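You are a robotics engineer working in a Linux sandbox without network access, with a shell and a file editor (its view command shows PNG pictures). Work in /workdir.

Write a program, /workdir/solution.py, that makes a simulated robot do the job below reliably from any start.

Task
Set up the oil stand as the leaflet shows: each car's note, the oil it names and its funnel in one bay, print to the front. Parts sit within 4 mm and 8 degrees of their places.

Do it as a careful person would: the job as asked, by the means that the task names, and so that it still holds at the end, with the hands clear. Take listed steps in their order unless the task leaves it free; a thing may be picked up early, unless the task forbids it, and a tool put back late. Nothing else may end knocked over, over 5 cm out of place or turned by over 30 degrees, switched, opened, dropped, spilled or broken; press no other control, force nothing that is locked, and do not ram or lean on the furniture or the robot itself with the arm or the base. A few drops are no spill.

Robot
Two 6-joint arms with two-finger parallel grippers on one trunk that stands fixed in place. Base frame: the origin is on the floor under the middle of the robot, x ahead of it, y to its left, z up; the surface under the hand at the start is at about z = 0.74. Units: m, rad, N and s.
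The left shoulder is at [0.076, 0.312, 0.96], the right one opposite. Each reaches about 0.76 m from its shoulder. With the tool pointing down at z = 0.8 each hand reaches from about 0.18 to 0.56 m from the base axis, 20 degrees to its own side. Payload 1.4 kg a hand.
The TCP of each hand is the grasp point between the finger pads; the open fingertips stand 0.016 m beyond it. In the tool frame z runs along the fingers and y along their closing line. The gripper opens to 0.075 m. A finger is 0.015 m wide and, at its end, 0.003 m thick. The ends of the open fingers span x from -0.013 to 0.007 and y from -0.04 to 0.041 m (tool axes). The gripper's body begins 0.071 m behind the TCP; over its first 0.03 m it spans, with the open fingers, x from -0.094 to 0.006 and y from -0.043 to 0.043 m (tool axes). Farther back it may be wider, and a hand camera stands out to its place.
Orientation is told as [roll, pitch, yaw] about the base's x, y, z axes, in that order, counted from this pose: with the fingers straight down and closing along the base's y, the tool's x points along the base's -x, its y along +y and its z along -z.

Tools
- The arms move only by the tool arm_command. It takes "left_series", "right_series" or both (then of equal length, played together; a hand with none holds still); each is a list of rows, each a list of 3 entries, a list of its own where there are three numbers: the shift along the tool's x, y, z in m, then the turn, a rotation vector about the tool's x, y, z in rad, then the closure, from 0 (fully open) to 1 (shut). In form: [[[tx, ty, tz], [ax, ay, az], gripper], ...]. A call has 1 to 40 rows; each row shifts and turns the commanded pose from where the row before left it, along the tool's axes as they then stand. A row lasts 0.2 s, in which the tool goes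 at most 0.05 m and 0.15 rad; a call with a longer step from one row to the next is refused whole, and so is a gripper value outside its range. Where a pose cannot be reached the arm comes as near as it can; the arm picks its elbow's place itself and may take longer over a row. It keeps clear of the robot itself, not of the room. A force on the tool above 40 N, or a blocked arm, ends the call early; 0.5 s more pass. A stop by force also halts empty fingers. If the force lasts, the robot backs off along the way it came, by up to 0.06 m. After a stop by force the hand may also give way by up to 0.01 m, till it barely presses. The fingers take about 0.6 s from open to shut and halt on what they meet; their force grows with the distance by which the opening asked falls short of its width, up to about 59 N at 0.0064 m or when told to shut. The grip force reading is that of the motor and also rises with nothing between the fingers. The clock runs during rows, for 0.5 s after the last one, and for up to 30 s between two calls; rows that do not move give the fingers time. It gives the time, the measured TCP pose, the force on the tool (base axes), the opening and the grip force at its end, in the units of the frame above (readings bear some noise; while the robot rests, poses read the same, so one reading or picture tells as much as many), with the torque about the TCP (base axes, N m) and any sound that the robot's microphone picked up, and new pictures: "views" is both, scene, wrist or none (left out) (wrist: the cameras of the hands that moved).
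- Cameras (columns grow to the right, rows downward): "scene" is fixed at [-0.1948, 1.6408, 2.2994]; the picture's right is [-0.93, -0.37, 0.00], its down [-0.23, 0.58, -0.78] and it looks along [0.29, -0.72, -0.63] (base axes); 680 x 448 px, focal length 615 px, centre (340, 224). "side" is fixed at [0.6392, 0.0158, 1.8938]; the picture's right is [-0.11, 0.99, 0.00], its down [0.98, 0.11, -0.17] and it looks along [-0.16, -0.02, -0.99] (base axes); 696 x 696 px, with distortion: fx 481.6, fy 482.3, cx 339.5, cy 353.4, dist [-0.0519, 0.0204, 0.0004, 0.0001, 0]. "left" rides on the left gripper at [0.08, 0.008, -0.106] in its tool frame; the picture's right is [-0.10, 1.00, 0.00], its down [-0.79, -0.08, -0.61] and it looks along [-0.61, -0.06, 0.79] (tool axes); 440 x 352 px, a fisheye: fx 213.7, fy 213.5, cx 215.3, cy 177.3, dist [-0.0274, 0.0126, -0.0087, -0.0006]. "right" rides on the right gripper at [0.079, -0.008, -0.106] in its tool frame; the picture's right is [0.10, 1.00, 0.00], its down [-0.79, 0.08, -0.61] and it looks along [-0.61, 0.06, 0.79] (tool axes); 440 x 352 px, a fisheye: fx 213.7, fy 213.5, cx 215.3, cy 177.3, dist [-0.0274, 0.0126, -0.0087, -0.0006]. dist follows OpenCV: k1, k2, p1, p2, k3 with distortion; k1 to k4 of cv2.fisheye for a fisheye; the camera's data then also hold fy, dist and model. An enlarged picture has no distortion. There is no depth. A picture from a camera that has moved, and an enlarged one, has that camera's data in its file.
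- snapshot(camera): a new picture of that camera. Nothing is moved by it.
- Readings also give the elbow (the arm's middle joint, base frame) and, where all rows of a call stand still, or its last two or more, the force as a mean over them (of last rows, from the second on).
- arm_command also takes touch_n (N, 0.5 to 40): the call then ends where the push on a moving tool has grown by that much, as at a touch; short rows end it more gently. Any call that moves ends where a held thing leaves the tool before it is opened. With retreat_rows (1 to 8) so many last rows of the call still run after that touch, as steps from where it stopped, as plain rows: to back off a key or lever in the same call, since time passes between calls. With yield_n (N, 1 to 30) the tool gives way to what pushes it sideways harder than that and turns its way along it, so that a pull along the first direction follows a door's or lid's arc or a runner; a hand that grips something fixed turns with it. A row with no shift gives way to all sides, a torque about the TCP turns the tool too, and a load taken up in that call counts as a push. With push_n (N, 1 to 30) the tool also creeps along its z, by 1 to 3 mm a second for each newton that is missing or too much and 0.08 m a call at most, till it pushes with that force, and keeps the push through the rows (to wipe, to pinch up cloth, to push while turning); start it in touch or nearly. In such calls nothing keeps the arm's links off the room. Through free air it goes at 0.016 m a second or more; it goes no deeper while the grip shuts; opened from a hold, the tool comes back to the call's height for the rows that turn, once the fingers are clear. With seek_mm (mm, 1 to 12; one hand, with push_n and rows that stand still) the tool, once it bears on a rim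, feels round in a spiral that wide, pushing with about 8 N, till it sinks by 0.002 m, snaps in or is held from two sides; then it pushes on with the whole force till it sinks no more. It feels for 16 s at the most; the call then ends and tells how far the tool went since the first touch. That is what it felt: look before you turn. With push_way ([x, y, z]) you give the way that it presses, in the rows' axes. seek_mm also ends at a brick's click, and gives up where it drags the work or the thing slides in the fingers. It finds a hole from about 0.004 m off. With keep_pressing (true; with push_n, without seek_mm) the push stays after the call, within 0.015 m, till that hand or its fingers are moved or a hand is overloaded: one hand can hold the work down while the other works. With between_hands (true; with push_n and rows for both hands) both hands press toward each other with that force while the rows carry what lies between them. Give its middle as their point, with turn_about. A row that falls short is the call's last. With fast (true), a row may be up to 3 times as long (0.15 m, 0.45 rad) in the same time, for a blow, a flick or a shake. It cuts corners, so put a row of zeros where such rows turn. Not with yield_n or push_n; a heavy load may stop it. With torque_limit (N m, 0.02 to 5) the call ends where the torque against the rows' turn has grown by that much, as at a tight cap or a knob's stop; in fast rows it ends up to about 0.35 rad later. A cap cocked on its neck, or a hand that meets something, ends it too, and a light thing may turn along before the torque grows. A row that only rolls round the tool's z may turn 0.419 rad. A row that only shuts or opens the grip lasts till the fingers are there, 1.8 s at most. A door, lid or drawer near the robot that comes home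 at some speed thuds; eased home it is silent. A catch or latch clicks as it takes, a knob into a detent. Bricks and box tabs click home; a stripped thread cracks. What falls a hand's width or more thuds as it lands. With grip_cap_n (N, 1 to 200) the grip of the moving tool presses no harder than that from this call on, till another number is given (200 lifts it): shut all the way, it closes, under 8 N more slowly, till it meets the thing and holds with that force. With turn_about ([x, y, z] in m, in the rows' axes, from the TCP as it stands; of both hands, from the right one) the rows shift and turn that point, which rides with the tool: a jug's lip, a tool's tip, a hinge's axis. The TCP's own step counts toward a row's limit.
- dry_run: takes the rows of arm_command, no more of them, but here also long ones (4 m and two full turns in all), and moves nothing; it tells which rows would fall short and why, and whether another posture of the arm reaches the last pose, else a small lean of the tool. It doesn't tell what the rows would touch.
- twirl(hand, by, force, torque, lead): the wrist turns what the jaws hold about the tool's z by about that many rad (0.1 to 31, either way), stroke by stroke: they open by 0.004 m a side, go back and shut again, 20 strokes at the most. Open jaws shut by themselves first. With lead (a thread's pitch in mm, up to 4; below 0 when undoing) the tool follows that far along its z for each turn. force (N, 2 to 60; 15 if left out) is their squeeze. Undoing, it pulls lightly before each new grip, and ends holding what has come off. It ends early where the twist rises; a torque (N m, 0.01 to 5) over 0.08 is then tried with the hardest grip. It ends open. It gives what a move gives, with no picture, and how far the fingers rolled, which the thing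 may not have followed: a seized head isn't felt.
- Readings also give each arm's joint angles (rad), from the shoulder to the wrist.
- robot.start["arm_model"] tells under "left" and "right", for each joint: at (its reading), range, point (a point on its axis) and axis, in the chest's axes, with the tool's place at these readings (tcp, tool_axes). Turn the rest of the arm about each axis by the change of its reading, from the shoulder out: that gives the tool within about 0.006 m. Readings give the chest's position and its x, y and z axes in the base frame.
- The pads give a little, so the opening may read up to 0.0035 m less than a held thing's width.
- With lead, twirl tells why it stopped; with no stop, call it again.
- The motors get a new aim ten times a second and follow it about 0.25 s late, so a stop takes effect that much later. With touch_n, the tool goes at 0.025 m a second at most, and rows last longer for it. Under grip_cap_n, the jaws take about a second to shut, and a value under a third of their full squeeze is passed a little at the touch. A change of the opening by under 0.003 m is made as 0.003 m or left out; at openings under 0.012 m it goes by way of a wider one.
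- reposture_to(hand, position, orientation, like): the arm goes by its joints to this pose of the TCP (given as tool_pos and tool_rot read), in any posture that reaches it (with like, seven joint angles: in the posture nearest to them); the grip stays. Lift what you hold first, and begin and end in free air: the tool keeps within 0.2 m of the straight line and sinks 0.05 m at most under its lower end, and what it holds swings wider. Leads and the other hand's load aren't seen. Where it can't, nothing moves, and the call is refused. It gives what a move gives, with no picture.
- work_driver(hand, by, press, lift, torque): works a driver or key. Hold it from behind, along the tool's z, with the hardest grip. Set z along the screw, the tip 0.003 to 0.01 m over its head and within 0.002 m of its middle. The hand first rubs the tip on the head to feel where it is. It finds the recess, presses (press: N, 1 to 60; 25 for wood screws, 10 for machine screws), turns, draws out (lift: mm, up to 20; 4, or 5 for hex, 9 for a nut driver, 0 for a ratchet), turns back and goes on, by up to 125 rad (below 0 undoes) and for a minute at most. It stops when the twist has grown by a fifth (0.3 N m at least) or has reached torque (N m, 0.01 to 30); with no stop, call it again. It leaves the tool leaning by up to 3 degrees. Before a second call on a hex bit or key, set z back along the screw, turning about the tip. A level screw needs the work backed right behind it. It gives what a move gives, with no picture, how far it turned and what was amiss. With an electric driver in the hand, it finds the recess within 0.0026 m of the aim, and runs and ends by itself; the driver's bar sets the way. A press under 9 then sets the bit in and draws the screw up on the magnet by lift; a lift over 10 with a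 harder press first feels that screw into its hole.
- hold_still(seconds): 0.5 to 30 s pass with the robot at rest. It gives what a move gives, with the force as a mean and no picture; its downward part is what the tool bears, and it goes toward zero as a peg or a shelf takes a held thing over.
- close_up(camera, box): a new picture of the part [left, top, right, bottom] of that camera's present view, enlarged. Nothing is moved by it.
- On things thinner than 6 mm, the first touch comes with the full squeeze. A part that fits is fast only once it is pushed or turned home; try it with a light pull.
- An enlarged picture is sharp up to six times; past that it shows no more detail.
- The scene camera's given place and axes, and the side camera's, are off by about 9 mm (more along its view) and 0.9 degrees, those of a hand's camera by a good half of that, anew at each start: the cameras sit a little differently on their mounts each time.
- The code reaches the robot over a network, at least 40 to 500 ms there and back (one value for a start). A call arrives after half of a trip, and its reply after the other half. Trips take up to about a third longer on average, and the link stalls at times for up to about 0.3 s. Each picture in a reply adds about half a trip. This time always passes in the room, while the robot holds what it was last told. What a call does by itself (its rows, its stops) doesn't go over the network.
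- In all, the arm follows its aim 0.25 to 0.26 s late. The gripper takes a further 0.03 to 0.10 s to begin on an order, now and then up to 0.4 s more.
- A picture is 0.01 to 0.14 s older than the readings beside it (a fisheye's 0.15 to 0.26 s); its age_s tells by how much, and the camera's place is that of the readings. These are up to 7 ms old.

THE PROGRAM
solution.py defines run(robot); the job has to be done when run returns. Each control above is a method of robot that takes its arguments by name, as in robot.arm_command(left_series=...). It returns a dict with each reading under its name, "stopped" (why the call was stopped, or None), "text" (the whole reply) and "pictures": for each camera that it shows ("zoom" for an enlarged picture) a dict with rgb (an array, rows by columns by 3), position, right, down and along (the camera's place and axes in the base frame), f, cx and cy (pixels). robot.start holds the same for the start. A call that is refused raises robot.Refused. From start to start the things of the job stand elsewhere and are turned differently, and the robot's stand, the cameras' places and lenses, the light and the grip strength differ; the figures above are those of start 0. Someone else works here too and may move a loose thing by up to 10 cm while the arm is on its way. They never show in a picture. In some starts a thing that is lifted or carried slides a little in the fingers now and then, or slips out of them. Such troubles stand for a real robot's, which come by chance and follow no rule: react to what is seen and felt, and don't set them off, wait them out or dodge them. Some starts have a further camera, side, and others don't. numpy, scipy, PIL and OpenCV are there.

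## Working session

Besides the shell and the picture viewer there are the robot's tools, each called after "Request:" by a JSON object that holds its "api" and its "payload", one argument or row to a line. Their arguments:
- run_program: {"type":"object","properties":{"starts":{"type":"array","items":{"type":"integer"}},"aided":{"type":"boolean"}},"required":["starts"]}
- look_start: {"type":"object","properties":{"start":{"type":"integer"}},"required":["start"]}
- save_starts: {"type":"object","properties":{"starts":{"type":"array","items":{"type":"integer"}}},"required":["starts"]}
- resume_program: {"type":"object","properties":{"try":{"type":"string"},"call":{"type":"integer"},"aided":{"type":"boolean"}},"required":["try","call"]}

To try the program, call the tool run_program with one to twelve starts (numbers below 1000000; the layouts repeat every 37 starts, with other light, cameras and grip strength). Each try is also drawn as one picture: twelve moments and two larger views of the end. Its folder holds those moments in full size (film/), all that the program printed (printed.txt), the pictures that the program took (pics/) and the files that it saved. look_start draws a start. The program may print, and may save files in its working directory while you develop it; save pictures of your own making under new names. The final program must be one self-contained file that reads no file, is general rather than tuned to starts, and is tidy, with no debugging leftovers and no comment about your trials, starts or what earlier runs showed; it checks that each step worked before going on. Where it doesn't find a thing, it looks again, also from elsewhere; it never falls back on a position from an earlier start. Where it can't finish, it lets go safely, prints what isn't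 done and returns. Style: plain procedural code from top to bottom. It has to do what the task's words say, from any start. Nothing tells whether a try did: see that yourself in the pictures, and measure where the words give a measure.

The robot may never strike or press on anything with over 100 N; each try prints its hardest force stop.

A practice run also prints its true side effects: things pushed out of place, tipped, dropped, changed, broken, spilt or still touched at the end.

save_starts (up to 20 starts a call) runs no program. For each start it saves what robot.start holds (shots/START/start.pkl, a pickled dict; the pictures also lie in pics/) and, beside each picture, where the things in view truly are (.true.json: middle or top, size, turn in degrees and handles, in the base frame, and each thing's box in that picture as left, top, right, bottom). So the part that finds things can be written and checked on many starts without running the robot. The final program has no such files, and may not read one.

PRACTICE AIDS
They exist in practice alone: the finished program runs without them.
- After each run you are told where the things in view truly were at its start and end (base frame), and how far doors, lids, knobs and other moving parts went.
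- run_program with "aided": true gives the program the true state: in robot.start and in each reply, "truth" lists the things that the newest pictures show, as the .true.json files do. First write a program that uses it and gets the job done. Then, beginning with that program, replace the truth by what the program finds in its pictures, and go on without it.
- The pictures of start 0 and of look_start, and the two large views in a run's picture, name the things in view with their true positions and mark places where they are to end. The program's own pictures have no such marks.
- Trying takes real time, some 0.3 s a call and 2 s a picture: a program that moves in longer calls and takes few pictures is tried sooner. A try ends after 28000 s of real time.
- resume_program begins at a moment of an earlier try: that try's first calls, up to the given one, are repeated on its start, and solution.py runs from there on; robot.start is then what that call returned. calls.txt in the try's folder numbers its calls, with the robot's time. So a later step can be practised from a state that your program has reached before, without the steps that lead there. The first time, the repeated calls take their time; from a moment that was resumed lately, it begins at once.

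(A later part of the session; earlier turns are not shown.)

```bash
cd /workdir && cat p_plan.py p_move.py p_find.py
```

```text
# ---------------------------------------------------------------- room and routes

FAR = 0.03
SURROUNDINGS = neighbours() + [(np.eye(4), STAND["solids"])]
CROSSBEAM = np.array([solid(25, 0, 798, 862, 141, 420), solid(-50, 0, 862, 1800, 45, 45, 45)])
UNSEEN = np.eye(4), np.array([solid(0, 0, 0, 150, 300, 450)])
LINK_BALLS = {2: vec(*[(0, 0, z, 52) for z in range(0, 220, 40)]) * MM,
              3: vec((0, -18, 0, 42), (0, 18, 0, 42), (0, 0, -35, 36)) * MM,
              4: vec(*[(x, 0, 0, 38) for x in (-42, -14, 14, 42)]) * MM}


def gaps(bodies, balls):
    """How far each ball (middle, radius) is from the nearest body, up to FAR."""
    flat = balls.reshape(-1, 4)
    gap = np.full(len(flat), FAR)
    for T, solids in bodies:
        p, reach = apply(inv(T), flat[:, :3]), flat[:, 3] + FAR
        near = np.arange(len(flat))
        for i in (2, 0, 1):
            low, high = (solids[:, i] - solids[:, 3 + i]).min(), (solids[:, i] + solids[:, 3 + i]).max()
            near = near[np.abs(p[near, i] - (low + high) / 2) < (high - low) / 2 + reach[near]]
        dx, dy, dz = np.moveaxis(np.abs(p[near, None] - solids[:, :3]) - solids[:, 3:6] + solids[:, 6:] * (1, 1, 0), -1, 0)
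        across = corner_gap(dx, dy) - solids[:, 6]
        gap[near] = np.minimum(gap[near], corner_gap(across, dz).min(1) - flat[near, 3])
    return gap.reshape(balls.shape[:-1])


def corner_gap(a, b):
    return np.hypot(np.maximum(a, 0), np.maximum(b, 0)) + np.minimum(np.maximum(a, b), 0)


def carried(T, balls):
    points = apply(T, balls[:, :3])
    return np.concatenate([points, np.broadcast_to(balls[:, 3:], points.shape[:-1] + (1,))], -1)


def skin_balls(thing, T=np.eye(4)):
    return np.insert(apply(T, thing.form["skin"]), 3, 0.0, axis=-1)


def arm_balls(arm, q, own):
    """The balls of the arm's links, the forearm's first, and then those given in the tool's frame."""
    frames = arm.bias @ base_of(arm.model) @ np.array(joint_frames(arm.hand, q + arm.model[6:12]))
    return np.concatenate([carried(frames[k], balls) for k, balls in LINK_BALLS.items()]
                          + [carried(frames[6] @ step(arm.model[12:]), own)], -2)


def own_balls(arm):
    balls = hand_balls(arm.width)
    return np.vstack([balls, skin_balls(arm.held, arm.held.in_hand)]) if arm.held else balls


def room(arm, q, bodies, own):
    """The arm's least clearance in each posture, from the bodies and of the hand from its own forearm."""
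    balls = arm_balls(arm, q, own)
    fore, hand = balls[..., None, :len(LINK_BALLS[2]), :], balls[..., np.flatnonzero(np.hypot(own[:, 0], own[:, 1]) > 0.055) - len(own), None, :]
    to_self = np.linalg.norm(fore[..., :3] - hand[..., :3], axis=-1) - fore[..., 3] - hand[..., 3] + 0.02
    return np.minimum(gaps(bodies, balls).min(-1), to_self.min((-1, -2), initial=FAR))


def bodies_of(job, *left_out):
    return [(t.T, t.form["solids"]) for t in job.things.values() if t.T is not None and not any(t is o for o in left_out)]


def trunk_pose(job):
    """The robot's base frame. The fingertips' readings tell it best."""
    offsets = [seen[:3, 3] - forward(arm.hand, q)[:3, 3] for arm in job.arms.values() for q, seen, _ in arm.sightings[:8]]
    return shift(np.mean(offsets, 0) if offsets else -AHEAD)


def scenery(job, *left_out):
    return SURROUNDINGS + [(job.trunk, CROSSBEAM)] + bodies_of(job, *left_out)


def obstacles(job, arm):
    return scenery(job, arm.held) + ([] if job.surveyed else [UNSEEN])


def between(a, b, grain=0.025):
    return np.linspace(a, b, 2 + int(np.abs(b - a).max() / grain))


def route(job, arm, goal):
    """Postures up to the goal, to each of which the arm can go straight by its joints, or None."""
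    bodies, own = obstacles(job, arm), own_balls(arm)
    ends = np.array([arm.q, goal])
    end_tools, end_room = tool_at(arm, ends), room(arm, ends, bodies, own)
    up = arm.held.in_hand[:3, 2] if arm.held and arm.held.kind in UPRIGHT else None

    def free(q):
        tools = tool_at(arm, q)
        far, angle = apart(tools[:, None], end_tools)
        ok = room(arm, q, bodies, own) > np.minimum((np.minimum(0.7 * end_room, end_room) - 0.001 + 0.06 * far + 0.006 * angle).min(1), 0.02)
        return ok if up is None else ok & (tools[:, 2, :3] @ up > min(0.85, (end_tools[:, 2, :3] @ up).min() - 0.1))

    if free(between(*ends)).all():
        return [goal]
    for count, scatter in ((400, 1.0), (2500, 1.6)):
        away = [shift(d * way) @ T for T in end_tools for d in (0.02, 0.04, 0.07, 0.11)
                for way in (Z, -T[:3, 2], unit(Z - T[:3, 2]), unit(Z - 2 * X))]
        line = tool_at(arm, ends[0] + np.clip(RANDOM.uniform(-0.3, 1.3, (count, 1)), 0, 1) * (ends[1] - ends[0]))
        noise = RANDOM.normal(size=(count, 6)) * vec(0.07, 0.07, 0.06, 0.25, 0.25, 0.35) * RANDOM.uniform(0.2, scatter, (count, 1))
        tools = pose(spin(noise[:, 3:])[:, :3, :3] @ line[:, :3, :3], line[:, :3, 3] + noise[:, :3] + (-0.02, 0, 0.06))
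        q, slack = joints_for(arm, np.concatenate([away, tools]))
        nodes = np.vstack([ends, q[slack > 0.05][free(q[slack > 0.05])][:500]])
        cost = np.linalg.norm((nodes[:, None] - nodes) * vec(1, 1, 0.8, 0.5, 0.4, 0.3), axis=-1) + 0.12
        checked = set()
        for _ in range(count // 4):
            before = dijkstra(cost, indices=1, return_predecessors=True)[1]
            if before[0] < 0:
                break
            chain = [0]
            while chain[-1] != 1:
                chain.append(before[chain[-1]])
            for i, j in zip(chain, chain[1:]):
                if (i, j) not in checked and not free(between(nodes[i], nodes[j])).all():
                    cost[i, j] = cost[j, i] = 0
                    break
                checked.add((i, j))
            else:
                return list(nodes[chain[1:]])
    return None


def in_view(pic, cameras, points):
    """For cameras like the picture's at these poses: how well each point would show, from 0 to 1."""
    v = apply(inv(cameras), points)
    inner = cv2.erode(pic.free, np.ones((15, 15), np.uint8), borderValue=0)
    return sample(inner, to_pixels(pic, v)) * np.minimum(0.2 / np.linalg.norm(v, axis=-1), 1)


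def viewpoints(job, arm, points, screens, earlier):
    """Postures, the best first, that show the points and the stand, and from other sides than earlier pictures."""
    eyes = points[RANDOM.integers(len(points), size=8000)] + RANDOM.normal(size=(8000, 3)) * (0.13, 0.13, 0)
    eyes[:, 2] = RANDOM.uniform(0.15, 0.42, 8000)
    facing = spin(RANDOM.normal(size=(8000, 3)) * (0.5, 0.5, 0)) @ turn(Z, RANDOM.uniform(-np.pi, np.pi, 8000))
    q, slack = joints_for(arm, shift(eyes) @ facing @ pose(DOWN) @ shift(-arm.mount[:3, 3]))
    q = q[slack > 0.12]
    cameras = tool_at(arm, q) @ arm.mount
    ways = unit(cameras[:, None, :3, 3] - points)
    worth = in_view(arm.pic, cameras, points) * np.clip(2 * ways[..., 2], 0, 1)
    for pic in earlier:
        alike = np.exp(3 * ((ways * unit(pic.T[:3, 3] - points)).sum(-1) - 1))
        worth *= 1 - (0.3 + 0.7 * alike) * in_view(pic, pic.T, points)
    score = worth.mean(1) * (0.15 + (in_view(arm.pic, cameras, STAND["marks"][::4, :3]) > 0).mean(1) ** 2)
    for seen in arm.sightings[-8:]:
        score *= 1 - 0.5 * np.exp(-((q - seen[0]) ** 2).sum(1) / 0.7)
    score *= np.exp(-0.06 * np.abs(q - arm.q).sum(1))
    best = np.argsort(-score)[:600]
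    best = best[room(arm, q[best], obstacles(job, arm), own_balls(arm)) > 0.025][:80]
    hidden = blocked(np.tile(points, (len(best), 1)), np.repeat(cameras[best, :3, 3], len(points), 0), screens)
    shown = (worth[best] * ~hidden.reshape(len(best), len(points))).sum(1) / (worth[best].sum(1) + 1e-9)
    return q[best[np.argsort(-score[best] * shown ** 2)]]


# ---------------------------------------------------------------- moving and looking

PLAY = np.radians((0.2, 0.3, 0.2, 0.12, 0.22, 0.2))


class Setback(Exception):
    """A step did not work."""


def aimed_joints(arm):
    return inverse(arm.hand, arm.aim)[0]


def timed(arm, q, pace):
    """Tool poses, one for each row, along a close chain of postures, starting and ending gently."""
    T = forward(arm.hand, q)
    far, angle = apart(T[:-1], T[1:])
    length = np.r_[0, np.cumsum(np.maximum.reduce([far / 0.045, angle / 0.14, np.abs(np.diff(q, axis=0)).max(1) / 0.16]))]
    t = np.linspace(0, 1, int(1.5 * length[-1] / pace) + 3)[1:]
    return forward(arm.hand, np.array([np.interp(t * t * (3 - 2 * t) * length[-1], length, joint) for joint in q.T]).T)


def send(job, arm, poses, **options):
    """Command the tool through these poses, as the robot reckons them."""
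    for i in range(0, len(poses), 40):
        chain = np.concatenate([[arm.aim], poses[i:i + 40]])
        rows = [[d[:3].tolist(), d[3:].tolist(), arm.closure] for d in unstep(inv(chain[:-1]) @ chain[1:])]
        reply = job.robot.arm_command(**{arm.hand + "_series": rows}, **options)
        arm.aim, arm.q, arm.width = chain[-1], read_joints(reply, arm.hand), reply[arm.hand + "_gripper_width"]
        if reply["stopped"] or "out of reach" in reply["text"]:
            arm.aim = read_pose(reply, arm.hand)
            raise Setback(f"the {arm.hand} arm ended early: {reply['stopped'] or 'out of reach'}")
    return reply


def follow(job, arm, chains, pace, touching=False):
    """Go along close chains of postures. Each joint is led by its friction's play and by the sag seen so far."""
    aim, poses = aimed_joints(arm), []
    for chain in chains:
        lead = arm.sag + PLAY * np.clip(np.gradient(chain, axis=0) * len(chain) / 0.002, -1, 1)
        aims = np.vstack([aim, (chain + lead)[1:]])
        poses.append(timed(arm, aims, pace))
        aim = aims[-1]
    send(job, arm, np.concatenate(poses))
    if not touching:
        arm.sag = np.clip(arm.sag, aim - arm.q - PLAY, aim - arm.q + PLAY)


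def swing(job, arm, postures):
    """Go straight by the joints from one posture to the next."""
    follow(job, arm, [between(a, b) for a, b in zip([arm.q, *postures], postures)], 0.6 if arm.held else 1.0)
    arm.bias = np.eye(4)


def travel(job, arm, goal):
    """Go to a posture by a free route, with the other arm out of the way."""
    for other in job.arms.values():
        if other is not arm:
            park(job, other)
    postures = route(job, arm, goal)
    if postures is None:
        raise Setback(f"no free way for the {arm.hand} arm")
    swing(job, arm, postures)


def parked_joints(arm):
    return vec(0.95 * SIDE[arm.hand], -0.2, 1.75, 1.4, 0, 0)


def park(job, arm):
    if np.abs(arm.q - parked_joints(arm)).max() > 0.05:
        postures = route(job, arm, parked_joints(arm))
        if postures is None:
            raise Setback(f"no way back for the {arm.hand} arm")
        swing(job, arm, postures)


def glide(job, arm, *stops, pace=0.35, touching=False):
    """Go in straight lines through true poses of the tool."""
    chains, t = [], np.linspace(0, 1, 12)[:, None]
    for here, stop in zip([tool_at(arm, arm.q), *stops], stops):
        turning = (here @ spin(t * rotvec(inv(here) @ stop)))[:, :3, :3]
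        chain, slack = joints_for(arm, pose(turning, here[:3, 3] * (1 - t) + stop[:3, 3] * t))
        if slack[-1] < -0.03:
            raise Setback(f"out of the {arm.hand} arm's reach")
        chains.append(chain)
    follow(job, arm, chains, pace, touching)


def look(job, arm):
    """Take a picture with the hand's camera, and learn from it where the hand truly is."""
    pic = new_picture(send(job, arm, [arm.aim], views="wrist")["pictures"][arm.hand])
    pic.hand, pic.q, pic.seen = arm.hand, arm.q, None
    place_picture(arm, pic, modelled(arm.hand, arm.model, arm.q))
    if len(arm.mounts) < 4 and not arm.held:
        fit_mount(arm, pic)
        place_picture(arm, pic, pic.tool)
    arm.pic = pic = blot(pic, [apply(pic.tool, points) for points in hand_hulls(arm.width)])
    if arm.held:
        arm.held.T = pic.tool @ arm.held.in_hand
    sight_stand(arm, pic, bodies_of(job))
    job.trunk = trunk_pose(job)
    place_picture(arm, pic, best_tool(arm, pic))
    arm.bias = pic.tool @ inv(modelled(arm.hand, arm.model, arm.q))
    return pic


def look_at(job, arm, points, earlier=(), thing=None):
    """Take a picture of the points, which may lie on a thing, from a new side."""
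    for q in viewpoints(job, arm, points, scenery(job, thing), earlier)[:5]:
        if route(job, arm, q) is not None:
            travel(job, arm, q)
            return look(job, arm)
    raise Setback(f"no viewpoint for the {arm.hand} hand")


def rise(job, arm):
    """From wherever the hand starts, go up clear of the bench and out to its side."""
    above, slack = inverse(arm.hand, shift(max(1.0 - arm.aim[2, 3], 0) * Z) @ arm.aim)
    swing(job, arm, [above if slack > 0 else arm.q - vec(0, 0.45, 0, 0, 0, 0), parked_joints(arm)])


def find_stand(job, arm):
    """Look ahead, and then to either side, until the hand's camera has seen the stand and the fingers."""
    side = SIDE[arm.hand]
    for x, y, lean in ((0.33, 0.1, 0.15), (0.3, 0.2, 0.3), (0.36, 0.0, 0.2), (0.27, 0.08, 0.0)):
        view = shift(vec(x, y * side, 1.02)) @ turn(Z, -0.3 * side) @ turn(Y, -lean - 0.15) @ pose(DOWN)
        swing(job, arm, [inverse(arm.hand, view)[0]])
        pic = look(job, arm)
        if arm.sightings and arm.mounts:
            return pic
    raise Setback(f"the {arm.hand} hand does not find the stand")


# ---------------------------------------------------------------- finding things

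UPRIGHT = ("tray", "rail", "bottle")
LYING_FUNNEL = shift(vec(0, 0.1, 0.0044)) @ turn(X, np.pi / 2 - 0.165) @ turn(Z, np.pi)
RACK_SLOTS = [shift(vec(x, 0, 4) * MM) for x in (-42, 0, 42)]


def new_things():
    """The parts in the leaflet's order with their places, and then the other loose things."""
    def thing(name, form, place=None, rest=np.eye(4)):
        goal = None if place is None else shift(vec(*place) * MM)
        return SimpleNamespace(name=name, kind=name.split()[-1], form=form, goal=goal, rests=[rest], T=None, in_hand=None)
    things = [thing("drip tray", tray_shape(), (RAIL_X, 0, PLATE)), thing("funnel rail", rail_shape(), (RAIL_X, 0, POST_TOP))]
    things += [thing(f"{c} funnel", funnel_shape(c), (RAIL_X, y, 33), LYING_FUNNEL) for c, y in BAY.items()]
    things += [thing(f"{body} bottle", bottle_shape(body, c), (POCKET_X, y, PLATE))
               for body, (c, y) in zip(("grey", "blue", "green"), BAY.items())]
    things += [thing(f"{c} note", note_shape(c.replace("orange", "brown")), (SLOT_X, y, PLATE)) for c, y in BAY.items()]
    things += [thing("note rack", rack_shape()), thing("red bottle", bottle_shape("red", "red"))]
    return {t.name: t for t in things}


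def on_bench(points, margin=0.0):
    x, y = points[..., 0], points[..., 1]
    inside = np.minimum.reduce([x + 0.285, 0.325 - y, (0.46 + x - y) * 0.707, y + 0.42, 0.4 - x])
    return (inside > margin) & ((x < 0.2 - margin) | (np.abs(y + 0.01) > 0.21 + margin))


def bench_grid(pitch, height=0.0):
    points = np.c_[tuple(mesh(np.arange(-0.28, 0.33, pitch), np.arange(-0.42, 0.33, pitch), [height]))]
    return points[on_bench(points)]


def middle_of(thing, T):
    return apply(T, thing.form["skin"].mean(0)[None])[..., 0, :]


def judged(thing, pics, found):
    """A fit with its match, which tells how well edges and colours agree."""
    found.match = found.met * min(found.count / 30, 1) * np.clip(likeness(pics, thing.form["marks"], found.T[None])[0] / 0.6, 0, 1)
    return found


def refine(job, thing, pics, T, slide=0.004, swing=0.06):
    """Fit a thing that rests on something level."""
    spread = vec(slide, slide, 1e-4, 1e-3, 1e-3, swing)
    return judged(thing, pics, fit(pics, thing.form, T, spread, shift(middle_of(thing, T)), scenery(job, thing)))


def search(job, thing, pics, spots):
    """The best fit of a thing that lies on the bench over one of the spots."""
    tints, fits = thing.form["marks"], []
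    spots = spots[gaps(scenery(job, thing)[1:], np.insert(spots + 0.005 * Z, 3, 0, axis=1)) > 0]
    for rest in thing.rests:
        core = tints[np.argsort(np.linalg.norm(apply(rest, tints[:, :3])[:, :2], axis=1) + (tints[:, 4] < 0))[:8]]
        near = spots[np.argsort(-likeness(pics, core, shift(spots) @ rest))[:220]]
        poses = (shift(near)[:, None] @ turn(Z, np.arange(0, 2 * np.pi, np.pi / 15)) @ rest).reshape(-1, 4, 4)
        score = likeness(pics, tints[::len(tints) // 40 + 1], poses)
        for _ in range(3):
            T = poses[score.argmax()]
            score[np.linalg.norm(middle_of(thing, poses) - middle_of(thing, T), axis=1) < 0.03] = -1
            T = home_in(pics, tints, T, vec(0.007, 0.007, 0, 0, 0, 0.2), shift(middle_of(thing, T)), 120)
            fits.append(refine(job, thing, pics, T, 0.006, 0.3))
            if fits[-1].match > 0.45:
                break
    best = max(fits, key=lambda found: found.match)
    if thing.kind == "bottle":
        best = max((refine(job, thing, pics, best.T @ turn(Z, k * np.pi / 3), 0.004, 0.4) for k in range(6)),
                   key=lambda found: found.met + 0.03 * np.clip(label_votes(job, thing, pics, found.T), -2, 2))
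    return best


def shown_tone(job, thing, pic, points, tone):
    """The tone at those of a thing's points that show in a picture."""
    uv = project(pic, points)[None]
    shown = (sample(pic.free, uv)[0] > 0) & ~blocked(points, pic.T[:3, 3], scenery(job, thing), 0.003)
    return tone_of(pic, sample(pic.rgb, uv)[0, shown], np.array(tone))


def label_votes(job, bottle, pics, T):
    """Evidence that a bottle's label is where the pose T has it (above zero) or on its other side."""
    patch, votes = np.c_[tuple(mesh([-21], np.linspace(-13, 13, 5), np.linspace(36, 86, 8)))] * MM, 0.0
    for pic in pics:
        for sign, face in ((1, T), (-1, T @ turn(Z, np.pi))):
            facing = -unit(pic.T[:3, 3] - apply(face, patch).mean(0)) @ face[:3, 0]
            bare = shown_tone(job, bottle, pic, apply(face, patch), bottle.form["marks"][0, 3])
            if facing > 0.25 and len(bare) > 12:
                votes += sign * facing * len(bare) / len(patch) * np.clip(1 - 2.5 * np.median(bare), -1, 1)
    return votes


def survey(job):
    """Pictures of the whole bench, taken by both hands."""
    pics, points = [], bench_grid(0.05, 0.03)
    for arm in job.arms.values():
        rise(job, arm)
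    for arm in job.arms.values():
        for other in job.arms.values():
            park(job, other)
        pics.append(find_stand(job, arm))
        for _ in range(5):
            pics.append(look_at(job, arm, points[points[:, 1] * SIDE[arm.hand] > -0.12], pics))
    for pic in pics:
        place_picture(job.arms[pic.hand], pic, best_tool(job.arms[pic.hand], pic))
    return pics
```

```bash
cd /workdir && cat p_grasp.py p_job.py d_base.py d_a.py
```

```text
# ---------------------------------------------------------------- choosing grasps


def grasps(points, yaws, leans, pad):
    """Tool poses, closing level, that put a point of the pads on one of the given points; and a cost for each."""
    points = vec(*points) * MM
    index, yaw, lean = mesh(range(len(points)), np.radians(yaws), np.radians(leans))
    at = points[index.astype(int)]
    poses = shift(at) @ turn(Z, yaw) @ turn(Y, -lean) @ pose(DOWN) @ shift(-vec(*pad) * MM)
    return poses, 0.4 * lean ** 2 + 400 * at[:, 1] ** 2


def side_grasps(walls, offsets, tip_height, leans):
    """Grasps that close along a thing's x, with the lowest corner of the fingertips at a height."""
    poses, costs = grasps([(x, y, tip_height) for x in walls for y in offsets], (-90, 90), leans, (1.2, 0, 16))
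    return shift(0.0062 * np.abs(poses[:, 2, :1]) * Z) @ poses, costs


def leanings(hinge, *degrees):
    """Ways to let a thing go leaning toward the robot, about an edge at x = hinge; and a cost for each."""
    return shift(hinge * MM * X) @ turn(Y, -np.radians(degrees)) @ shift(-hinge * MM * X), 0.25 * np.arange(len(degrees)) ** 2


def handling(options, width, wide, release, force, entry, settings):
    """How a kind of thing is held: its width in the fingers, their opening on the way to it and on letting go,
    their force, how deep it sits in its place, and the poses in which it may be let go there."""
    return SimpleNamespace(grasps=options[0], costs=options[1], width=width * MM, wide=wide * MM, release=release * MM,
                           force=force, entry=entry * MM, settings=settings)


ROLLS = np.radians(np.arange(-150, 181, 30))
HANDLING = {
    "tray": handling(side_grasps((-23.8, 23.8), range(-40, 41, 10), 9, range(-30, 46, 5)), 1.5, 16, 5, 40, 18, leanings(-24.5, 0, 3, 6)),
    "rail": handling(side_grasps((0,), range(-60, 61, 10), 2.5, range(-30, 51, 5)), 40, 54, 50, 50, 17, leanings(-7, 0, 4, 8, 12)),
    "funnel": handling(grasps([(0, 0, 140.5)], range(0, 360, 10), range(-75, 91, 5), (-2, 0, 4)), 56, 73, 66, 15, 88,
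                       (turn(Z, ROLLS), 0.6 * np.abs(ROLLS))),
    "bottle": handling(grasps([(0, 0, 137)], range(0, 360, 10), range(-16, 81, 8), (-0.5, 0, 7)), 30, 52, 42, 45, 18, leanings(0, 0)),
    "note": handling(side_grasps((0,), (0, -10, 10), 36, range(-30, 51, 5)), 2, 18, 8, 30, 11, leanings(0, 6.5)),
}
STAND_OFF, LIFT, EXTRA_MOVE = 0.045, 0.022, 3.0


def clear_height(thing, T):
    """How far up from T a thing is free of what it sits in."""
    seated = thing.kind == "note" or np.all(np.abs(middle_of(thing, T)[:2]) < (0.085, 0.135))
    return LIFT + HANDLING[thing.kind].entry * seated


def reach_costs(arm, thing, T, height):
    """Postures at each grasp, backed off from it and lifted, and their cost by the joints' ranges."""
    tools = T[..., None, :, :] @ HANDLING[thing.kind].grasps
    q, slack = joints_for(arm, np.array([tools, tools @ shift(-STAND_OFF * Z), shift(height * Z) @ tools]))
    slack = slack.min(0)
    return q, np.where(slack > 0.035, 2.5 * np.exp(-np.maximum(slack, 0) / 0.12), np.inf)


def grasp_costs(job, thing, T, opening):
    """The cost of every grasp of a thing at T, for one hand after the other. It is infinite where there is no room."""
    kind, height, result = HANDLING[thing.kind], clear_height(thing, T), []
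    bodies = scenery(job, thing)
    loose, tight = hand_balls(opening), hand_balls(kind.width)
    tips = loose[:, 2] > -0.025
    lifted = gaps(bodies, skin_balls(thing, shift(height * Z) @ T)).min()
    for arm in job.arms.values():
        q, costs = reach_costs(arm, thing, T, height)
        ok, least = np.flatnonzero(np.isfinite(costs)), np.full(len(costs), lifted)
        for way, own, give, others in ((1, loose[~tips], 0, [(T, thing.form["solids"])]), (2, tight[~tips], 0, []), (1, loose[tips], 0.002, [])):
            for t in (0, 1, 0.5):
                gap = room(arm, q[0, ok] * (1 - t) + q[way, ok] * t, bodies + others, own)
                least[ok] = np.minimum(least[ok], 4 * (gap + give) if give else gap)
                ok = ok[least[ok] > 0]
        result.append(costs + np.where(least > 0, 2.5 * np.exp(-np.maximum(least, 0) / 0.005), np.inf))
    return np.concatenate(result)


def setting_costs(job, thing):
    """For every grasp, the cost of setting a thing into its place, and the pose in which it is let go."""
    kind = HANDLING[thing.kind]
    poses = thing.goal @ kind.settings[0]
    costs = np.array([grasp_costs(job, thing, T, kind.release) for T in poses]) + kind.settings[1][:, None]
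    return costs.min(0), poses[costs.argmin(0)]


def free_stops(job, thing):
    """Poses in which a thing can be set down on the bench for a while."""
    spots = bench_grid(0.045)
    spots = spots[(spots[:, 0] < 0.12) & (spots[:, 1] > -0.3)]
    poses = (shift(spots)[:, None] @ turn(Z, np.arange(0, 2 * np.pi, np.pi / 6))).reshape(-1, 4, 4)
    skin = skin_balls(thing, poses)[:, ::3]
    return poses[on_bench(skin, 0.015).all(1) & (gaps(scenery(job, thing)[1:], skin).min(1) > 0.02)]


def plan_move(job, thing, later=None):
    """The next move of a thing on its way to its place: arm, grasp and where to let it go, or None.

    If no grasp serves for the whole way, it goes by way of one or two stops. With `later`, the job as it
    will stand at the thing's turn, it is only brought to a stop from which it can go on then."""
    kind, arms = HANDLING[thing.kind], list(job.arms.values())
    here = grasp_costs(job, thing, thing.T, kind.wide)
    there, settings = setting_costs(later or job, thing)
    own = np.tile(kind.costs, len(arms))

    def move(k, target, cost):
        return SimpleNamespace(arm=arms[k // len(kind.grasps)], grasp=kind.grasps[k % len(kind.grasps)], target=target, cost=cost,
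                               parts=(here[k], own[k], there[k]))

    direct = here + own + there + (np.inf if later else 0)
    stops = free_stops(job, thing) if direct.min() > EXTRA_MOVE + 1 and thing.kind in UPRIGHT else []
    if len(stops) and np.isfinite(here.min() + there.min()):
        via = np.hstack([reach_costs(arm, thing, stops, LIFT)[1] for arm in arms])
        via += 1.5 * np.linalg.norm(stops[:, :2, 3] - (-0.17, 0), axis=1)[:, None]
        checked = set()
        for _ in range(60):
            last = EXTRA_MOVE + (via + own + there).min(1)
            onward = via + last[:, None]
            earlier = EXTRA_MOVE + (via + own + onward.min(0)).min(1)
            total = here + own + via + np.minimum(last, earlier)[:, None]
            first, k = np.unravel_index(total.argmin(), total.shape)
            if total.min() >= direct.min():
                break
            second = first if last[first] <= earlier[first] else onward[:, (via[first] + own + onward.min(0)).argmin()].argmin()
            if checked >= {first, second}:
                return move(k, stops[first], total.min())
            for stop in {first, second} - checked:
                for scene in filter(None, (job, later)):
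                    via[stop] = np.maximum(via[stop], grasp_costs(scene, thing, stops[stop], kind.wide))
                checked.add(stop)
    k = direct.argmin()
    return move(k, settings[k], direct[k]) if np.isfinite(direct[k]) else None


def plan_twist(job, funnel):
    """The move that turns a funnel in its hole, as far toward its proper turn as one grasp allows, or None."""
    kind, arms = HANDLING["funnel"], list(job.arms.values())
    angle = rotvec(inv(funnel.T) @ funnel.goal)[2]
    angles = np.linspace(0, angle, 2 + int(abs(angle) / 0.25))
    costs = np.maximum.accumulate([grasp_costs(job, funnel, funnel.T @ turn(Z, a), kind.wide) for a in angles])
    costs = (costs + np.tile(kind.costs, len(arms)) + 3 * np.sqrt(np.abs(angle - angles))[:, None])[1:]
    i, k = np.unravel_index(costs.argmin(), costs.shape)
    if np.isfinite(costs[i, k]):
        return SimpleNamespace(arm=arms[k // len(kind.grasps)], grasp=kind.grasps[k % len(kind.grasps)],
                               target=funnel.T @ turn(Z, angles[i + 1]), cost=costs[i,k], parts=())


def foresee(job, thing):
    """The job as it will stand when it is this thing's turn."""
    turn_of = list(job.things).index
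    things = {name: SimpleNamespace(**{**vars(t), "T": t.goal}) if turn_of(name) < turn_of(thing.name) else t for name, t in job.things.items()}
    return SimpleNamespace(**{**vars(job), "things": things})


# ---------------------------------------------------------------- picking and placing


def grip(job, arm, width, **options):
    arm.closure = float(np.clip(1 - width / OPENING, 0, 1))
    send(job, arm, [arm.aim], **options)


def miss_of(arm, tool, points):
    """How far the points that belong to a pose of the tool lie from where they should."""
    return apply(tool_at(arm, arm.q) @ inv(tool), points) - points


def settle(job, arm, tool, points, tolerance, tries=6):
    """Correct the arm until the tool truly rests at a pose, as judged at these points."""
    for _ in range(tries):
        if np.linalg.norm(miss_of(arm, tool, points) * (1, 1, 0.4), axis=1).max() < tolerance:
            break
        glide(job, arm, tool)


def measure(job, thing, pics):
    """Fit a thing near where it is thought to be."""
    if clear_height(thing, thing.T) == LIFT:
        return refine(job, thing, pics, thing.T)
    return judged(thing, pics, fit(pics, thing.form, thing.T, vec(0.003, 0.003, 0.003, 0.04, 0.04, 0.06),
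                                   shift(middle_of(thing, thing.T)), scenery(job, thing)))


def pick(job, thing, arm, grasp):
    kind = HANDLING[thing.kind]
    grip(job, arm, kind.wide)
    travel(job, arm, joints_for(arm, thing.T @ grasp @ shift(-STAND_OFF * Z))[0])
    found = measure(job, thing, [look(job, arm)])
    note("pre-grasp", thing, found)
    if found.match < 0.3:
        raise Setback(f"the {thing.name} is not where it was")
    thing.T = found.T
    tool = thing.T @ grasp
    for back in (0.03, 0.018):
        glide(job, arm, tool @ shift(-back * Z))
        settle(job, arm, tool @ shift(-back * Z), tool[None, :3, 3], 0.001, 2)
    glide(job, arm, tool)
    settle(job, arm, tool, tool[None, :3, 3], 0.001, 2)
    grip(job, arm, 0, grip_cap_n=kind.force)
    note("gripped", thing, None, arm, tool)
    if abs(arm.width - kind.width) > 0.005:
        raise Setback(f"the fingers missed the {thing.name}")
    arm.held, thing.in_hand = thing, inv(grasp)
    glide(job, arm, shift(clear_height(thing, thing.T) * Z) @ tool)
    look_in_hand(job, arm)


def look_in_hand(job, arm):
    """See how the held thing sits in the fingers."""
    thing, pic = arm.held, look(job, arm)
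    found = judged(thing, [pic], fit([pic], thing.form, thing.T, vec(0.003, 0.0007, 0.003, 0.04, 0.1, 0.04), pic.tool, scenery(job, thing)))
    note("in hand", thing, found, arm)
    if found.match > 0.25:
        thing.T, thing.in_hand = found.T, inv(pic.tool) @ found.T


def place(job, arm, target):
    thing = arm.held
    kind, height = HANDLING[thing.kind], clear_height(thing, target)

    def tool(above):
        return shift(above * Z) @ target @ inv(thing.in_hand)

    travel(job, arm, joints_for(arm, tool(height))[0])
    look_in_hand(job, arm)
    hover = height - LIFT + 0.005
    skin = thing.form["skin"]
    foot = apply(shift(hover * Z) @ target, skin[skin[:, 2] < 0.001])
    for _ in range(2):
        glide(job, arm, tool(hover))
        settle(job, arm, tool(hover), foot, 0.0008)
        look_in_hand(job, arm)
    settle(job, arm, tool(hover), foot, 0.0008)
    note("hover", thing, None, arm, tool(hover))
    glide(job, arm, tool(-0.002), touching=True)
    note("down", thing, None, arm, tool(0))
    look_in_hand(job, arm)
    grip(job, arm, kind.release)
    arm.held, thing.T = None, target
    glide(job, arm, tool(0) @ shift(-STAND_OFF * Z))
    found = measure(job, thing, [look(job, arm)])
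    note("set", thing, found)
    thing.T = found.T


def find_all(job, pics):
    things = job.things
    loose = [t for kind in ("bottle", "funnel", "rack", "rail", "tray") for t in things.values() if t.kind == kind]
    for thing in loose:
        found = search(job, thing, pics, bench_grid(0.008))
        thing.T = found.T if found.match > 0.2 else None
    for thing in loose:
        if thing.T is not None:
            found = refine(job, thing, pics, thing.T)
            note("survey", thing, found)
            thing.T = found.T
            if thing.kind in ("tray", "rail", "rack") and thing.T[0, 0] < 0:
                thing.T = thing.T @ turn(Z, np.pi)
    slots = things["note rack"].T @ np.array(RACK_SLOTS)
    for thing in things.values():
        if thing.kind == "note":
            tints = thing.form["marks"]
            thing.T = slots[likeness(pics, tints[tints[:, 4] > 0], slots).argmax()]
    job.surveyed = True


def new_job(robot):
    return SimpleNamespace(robot=robot, arms={hand: new_arm(robot.start, hand) for hand in SIDE}, things=new_things(),
                           surveyed=False, trunk=shift(-AHEAD))

import pickle,time,sys,traceback,copy
np.set_printoptions(precision=1,suppress=True,linewidth=190)
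DBG=SimpleNamespace(calls=0,truth={},S=None,job=None,log=[],clock=0,reply=None)
def mmdeg(T):
    d=unstep(T); return np.concatenate([d[...,:3]*1e3,np.degrees(d[...,3:])],-1)
class Spy:
    def __init__(s,r): s.r=r; s.start=r.start; s.Refused=r.Refused; s.take(r.start)
    def take(s,rep):
        for t in rep.get('truth',None) or []: DBG.truth[t['name']]=t
        if DBG.S is None and 'orange oil note' in DBG.truth:
            n=DBG.truth['orange oil note']['centre']; DBG.S=vec(n[0]+0.0255,n[1]-0.215,0.74)
        DBG.clock=rep.get('clock',DBG.clock); DBG.reply=rep
    def __getattr__(s,k):
        def f(**kw):
            rep=getattr(s.r,k)(**kw); DBG.calls+=1; s.take(rep)
            if rep.get('stopped'): print('   STOP call',DBG.calls,rep['stopped'])
            return rep
        return f
def true_of(thing):
    w=thing.name.split()
    n={'note':w[0]+' oil note','bottle':'small %s oil bottle'%w[0],'funnel':'small '+thing.name}.get(thing.kind,thing.name)
    t=DBG.truth.get(n)
    if t is None or DBG.S is None: return ''
    return 'true %s yaw %.1f size %s'%((vec(*t['centre'])-DBG.S)*1e3,t['yaw'],vec(*t['size'])*1e3)
def centre_of(thing,T):
    p=apply(T,thing.form['skin']); return (p.min(0)+p.max(0))/2*1e3
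def note(tag,thing,found=None,arm=None,tool=None):
    out='%3d %5.0f %-9s %-13s'%(DBG.calls,DBG.clock,tag,thing.name)
    if found is not None:
        out+=' m %.2f/%.2f/%d at %s r %s'%(found.match,found.met,found.count,centre_of(thing,found.T),mmdeg(found.T)[3:])
        if arm is not None: out+=' d %s stand %.2f'%(mmdeg(inv(arm.pic.tool)@found.T@inv(thing.in_hand)),arm.pic.met)
        out+=' '+true_of(thing)
    if tool is not None:
        T=tool_at(arm,arm.q); out+=' miss %s %s w %.1f F %s g %.0f'%((T-tool)[:3,3]*1e3,mmdeg(T@inv(tool))[3:],arm.width*1e3,vec(*DBG.reply[arm.hand+'_contact_force']),DBG.reply[arm.hand+'_grasp_force'])
    print(out)
    if found is not None and tag!='survey':
        pic=max((a.pic for a in DBG.job.arms.values()),key=lambda p:p.n)
        DBG.log.append((tag,thing.name,found.T,thing.T,pic,{k:t.T for k,t in DBG.job.things.items()}))
_look=look
def look(job,arm):
    p=_look(job,arm); p.n=DBG.calls; return p
def save(job,name):
    pickle.dump({k:v for k,v in vars(job).items() if k!='robot'}|dict(calls=DBG.calls,S=DBG.S),open(name,'wb'))
def show(t,m):
    if m is None: print('PLAN',t.name,'NONE'); return
    G=m.grasp
    print('PLAN %s cost %.1f'%(t.name,m.cost),np.array(m.parts),m.arm.hand,'yaw %.0f lean %.0f y %.0f'%(np.degrees(np.arctan2(-G[0,1],G[1,1])),np.degrees(np.arcsin(-G[2,0])),apply(G,vec(0,0,.016)[None])[0,1]*1e3),'to',mmdeg(m.target))
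_send=send
DBG.moves=[]
def send(job,arm,poses,**o):
    q0=aimed_joints(arm)
    try: return _send(job,arm,poses,**o)
    finally: DBG.moves.append((DBG.calls,arm.hand,inverse(arm.hand,np.array(poses))[0],q0,arm.q,arm.held and arm.held.name,arm.sag))
def finish(job):
    pickle.dump(DBG.log,open('log.pkl','wb')); pickle.dump(DBG.moves,open('moves.pkl','wb')); save(job,'end.pkl')

_glide=glide
def glide(job,arm,*stops,**o):
    _glide(job,arm,*stops,**o)
    if DBG.verbose: print('      glide',DBG.calls,(tool_at(arm,arm.q)-stops[-1])[:3,3]*1e3,np.degrees(arm.sag).round(2).tolist())
DBG.verbose=True
def run(robot):
    job=DBG.job=new_job(Spy(robot))
    try:
        pics=job.pics=survey(job); find_all(job,pics); save(job,'surveyed.pkl')
        for t in list(job.things.values())[:2]:
            m=job.move=plan_move(job,t); show(t,m)
            pick(job,t,m.arm,m.grasp); place(job,m.arm,m.target)
    except Exception: traceback.print_exc(file=sys.stdout)
    finish(job)
```

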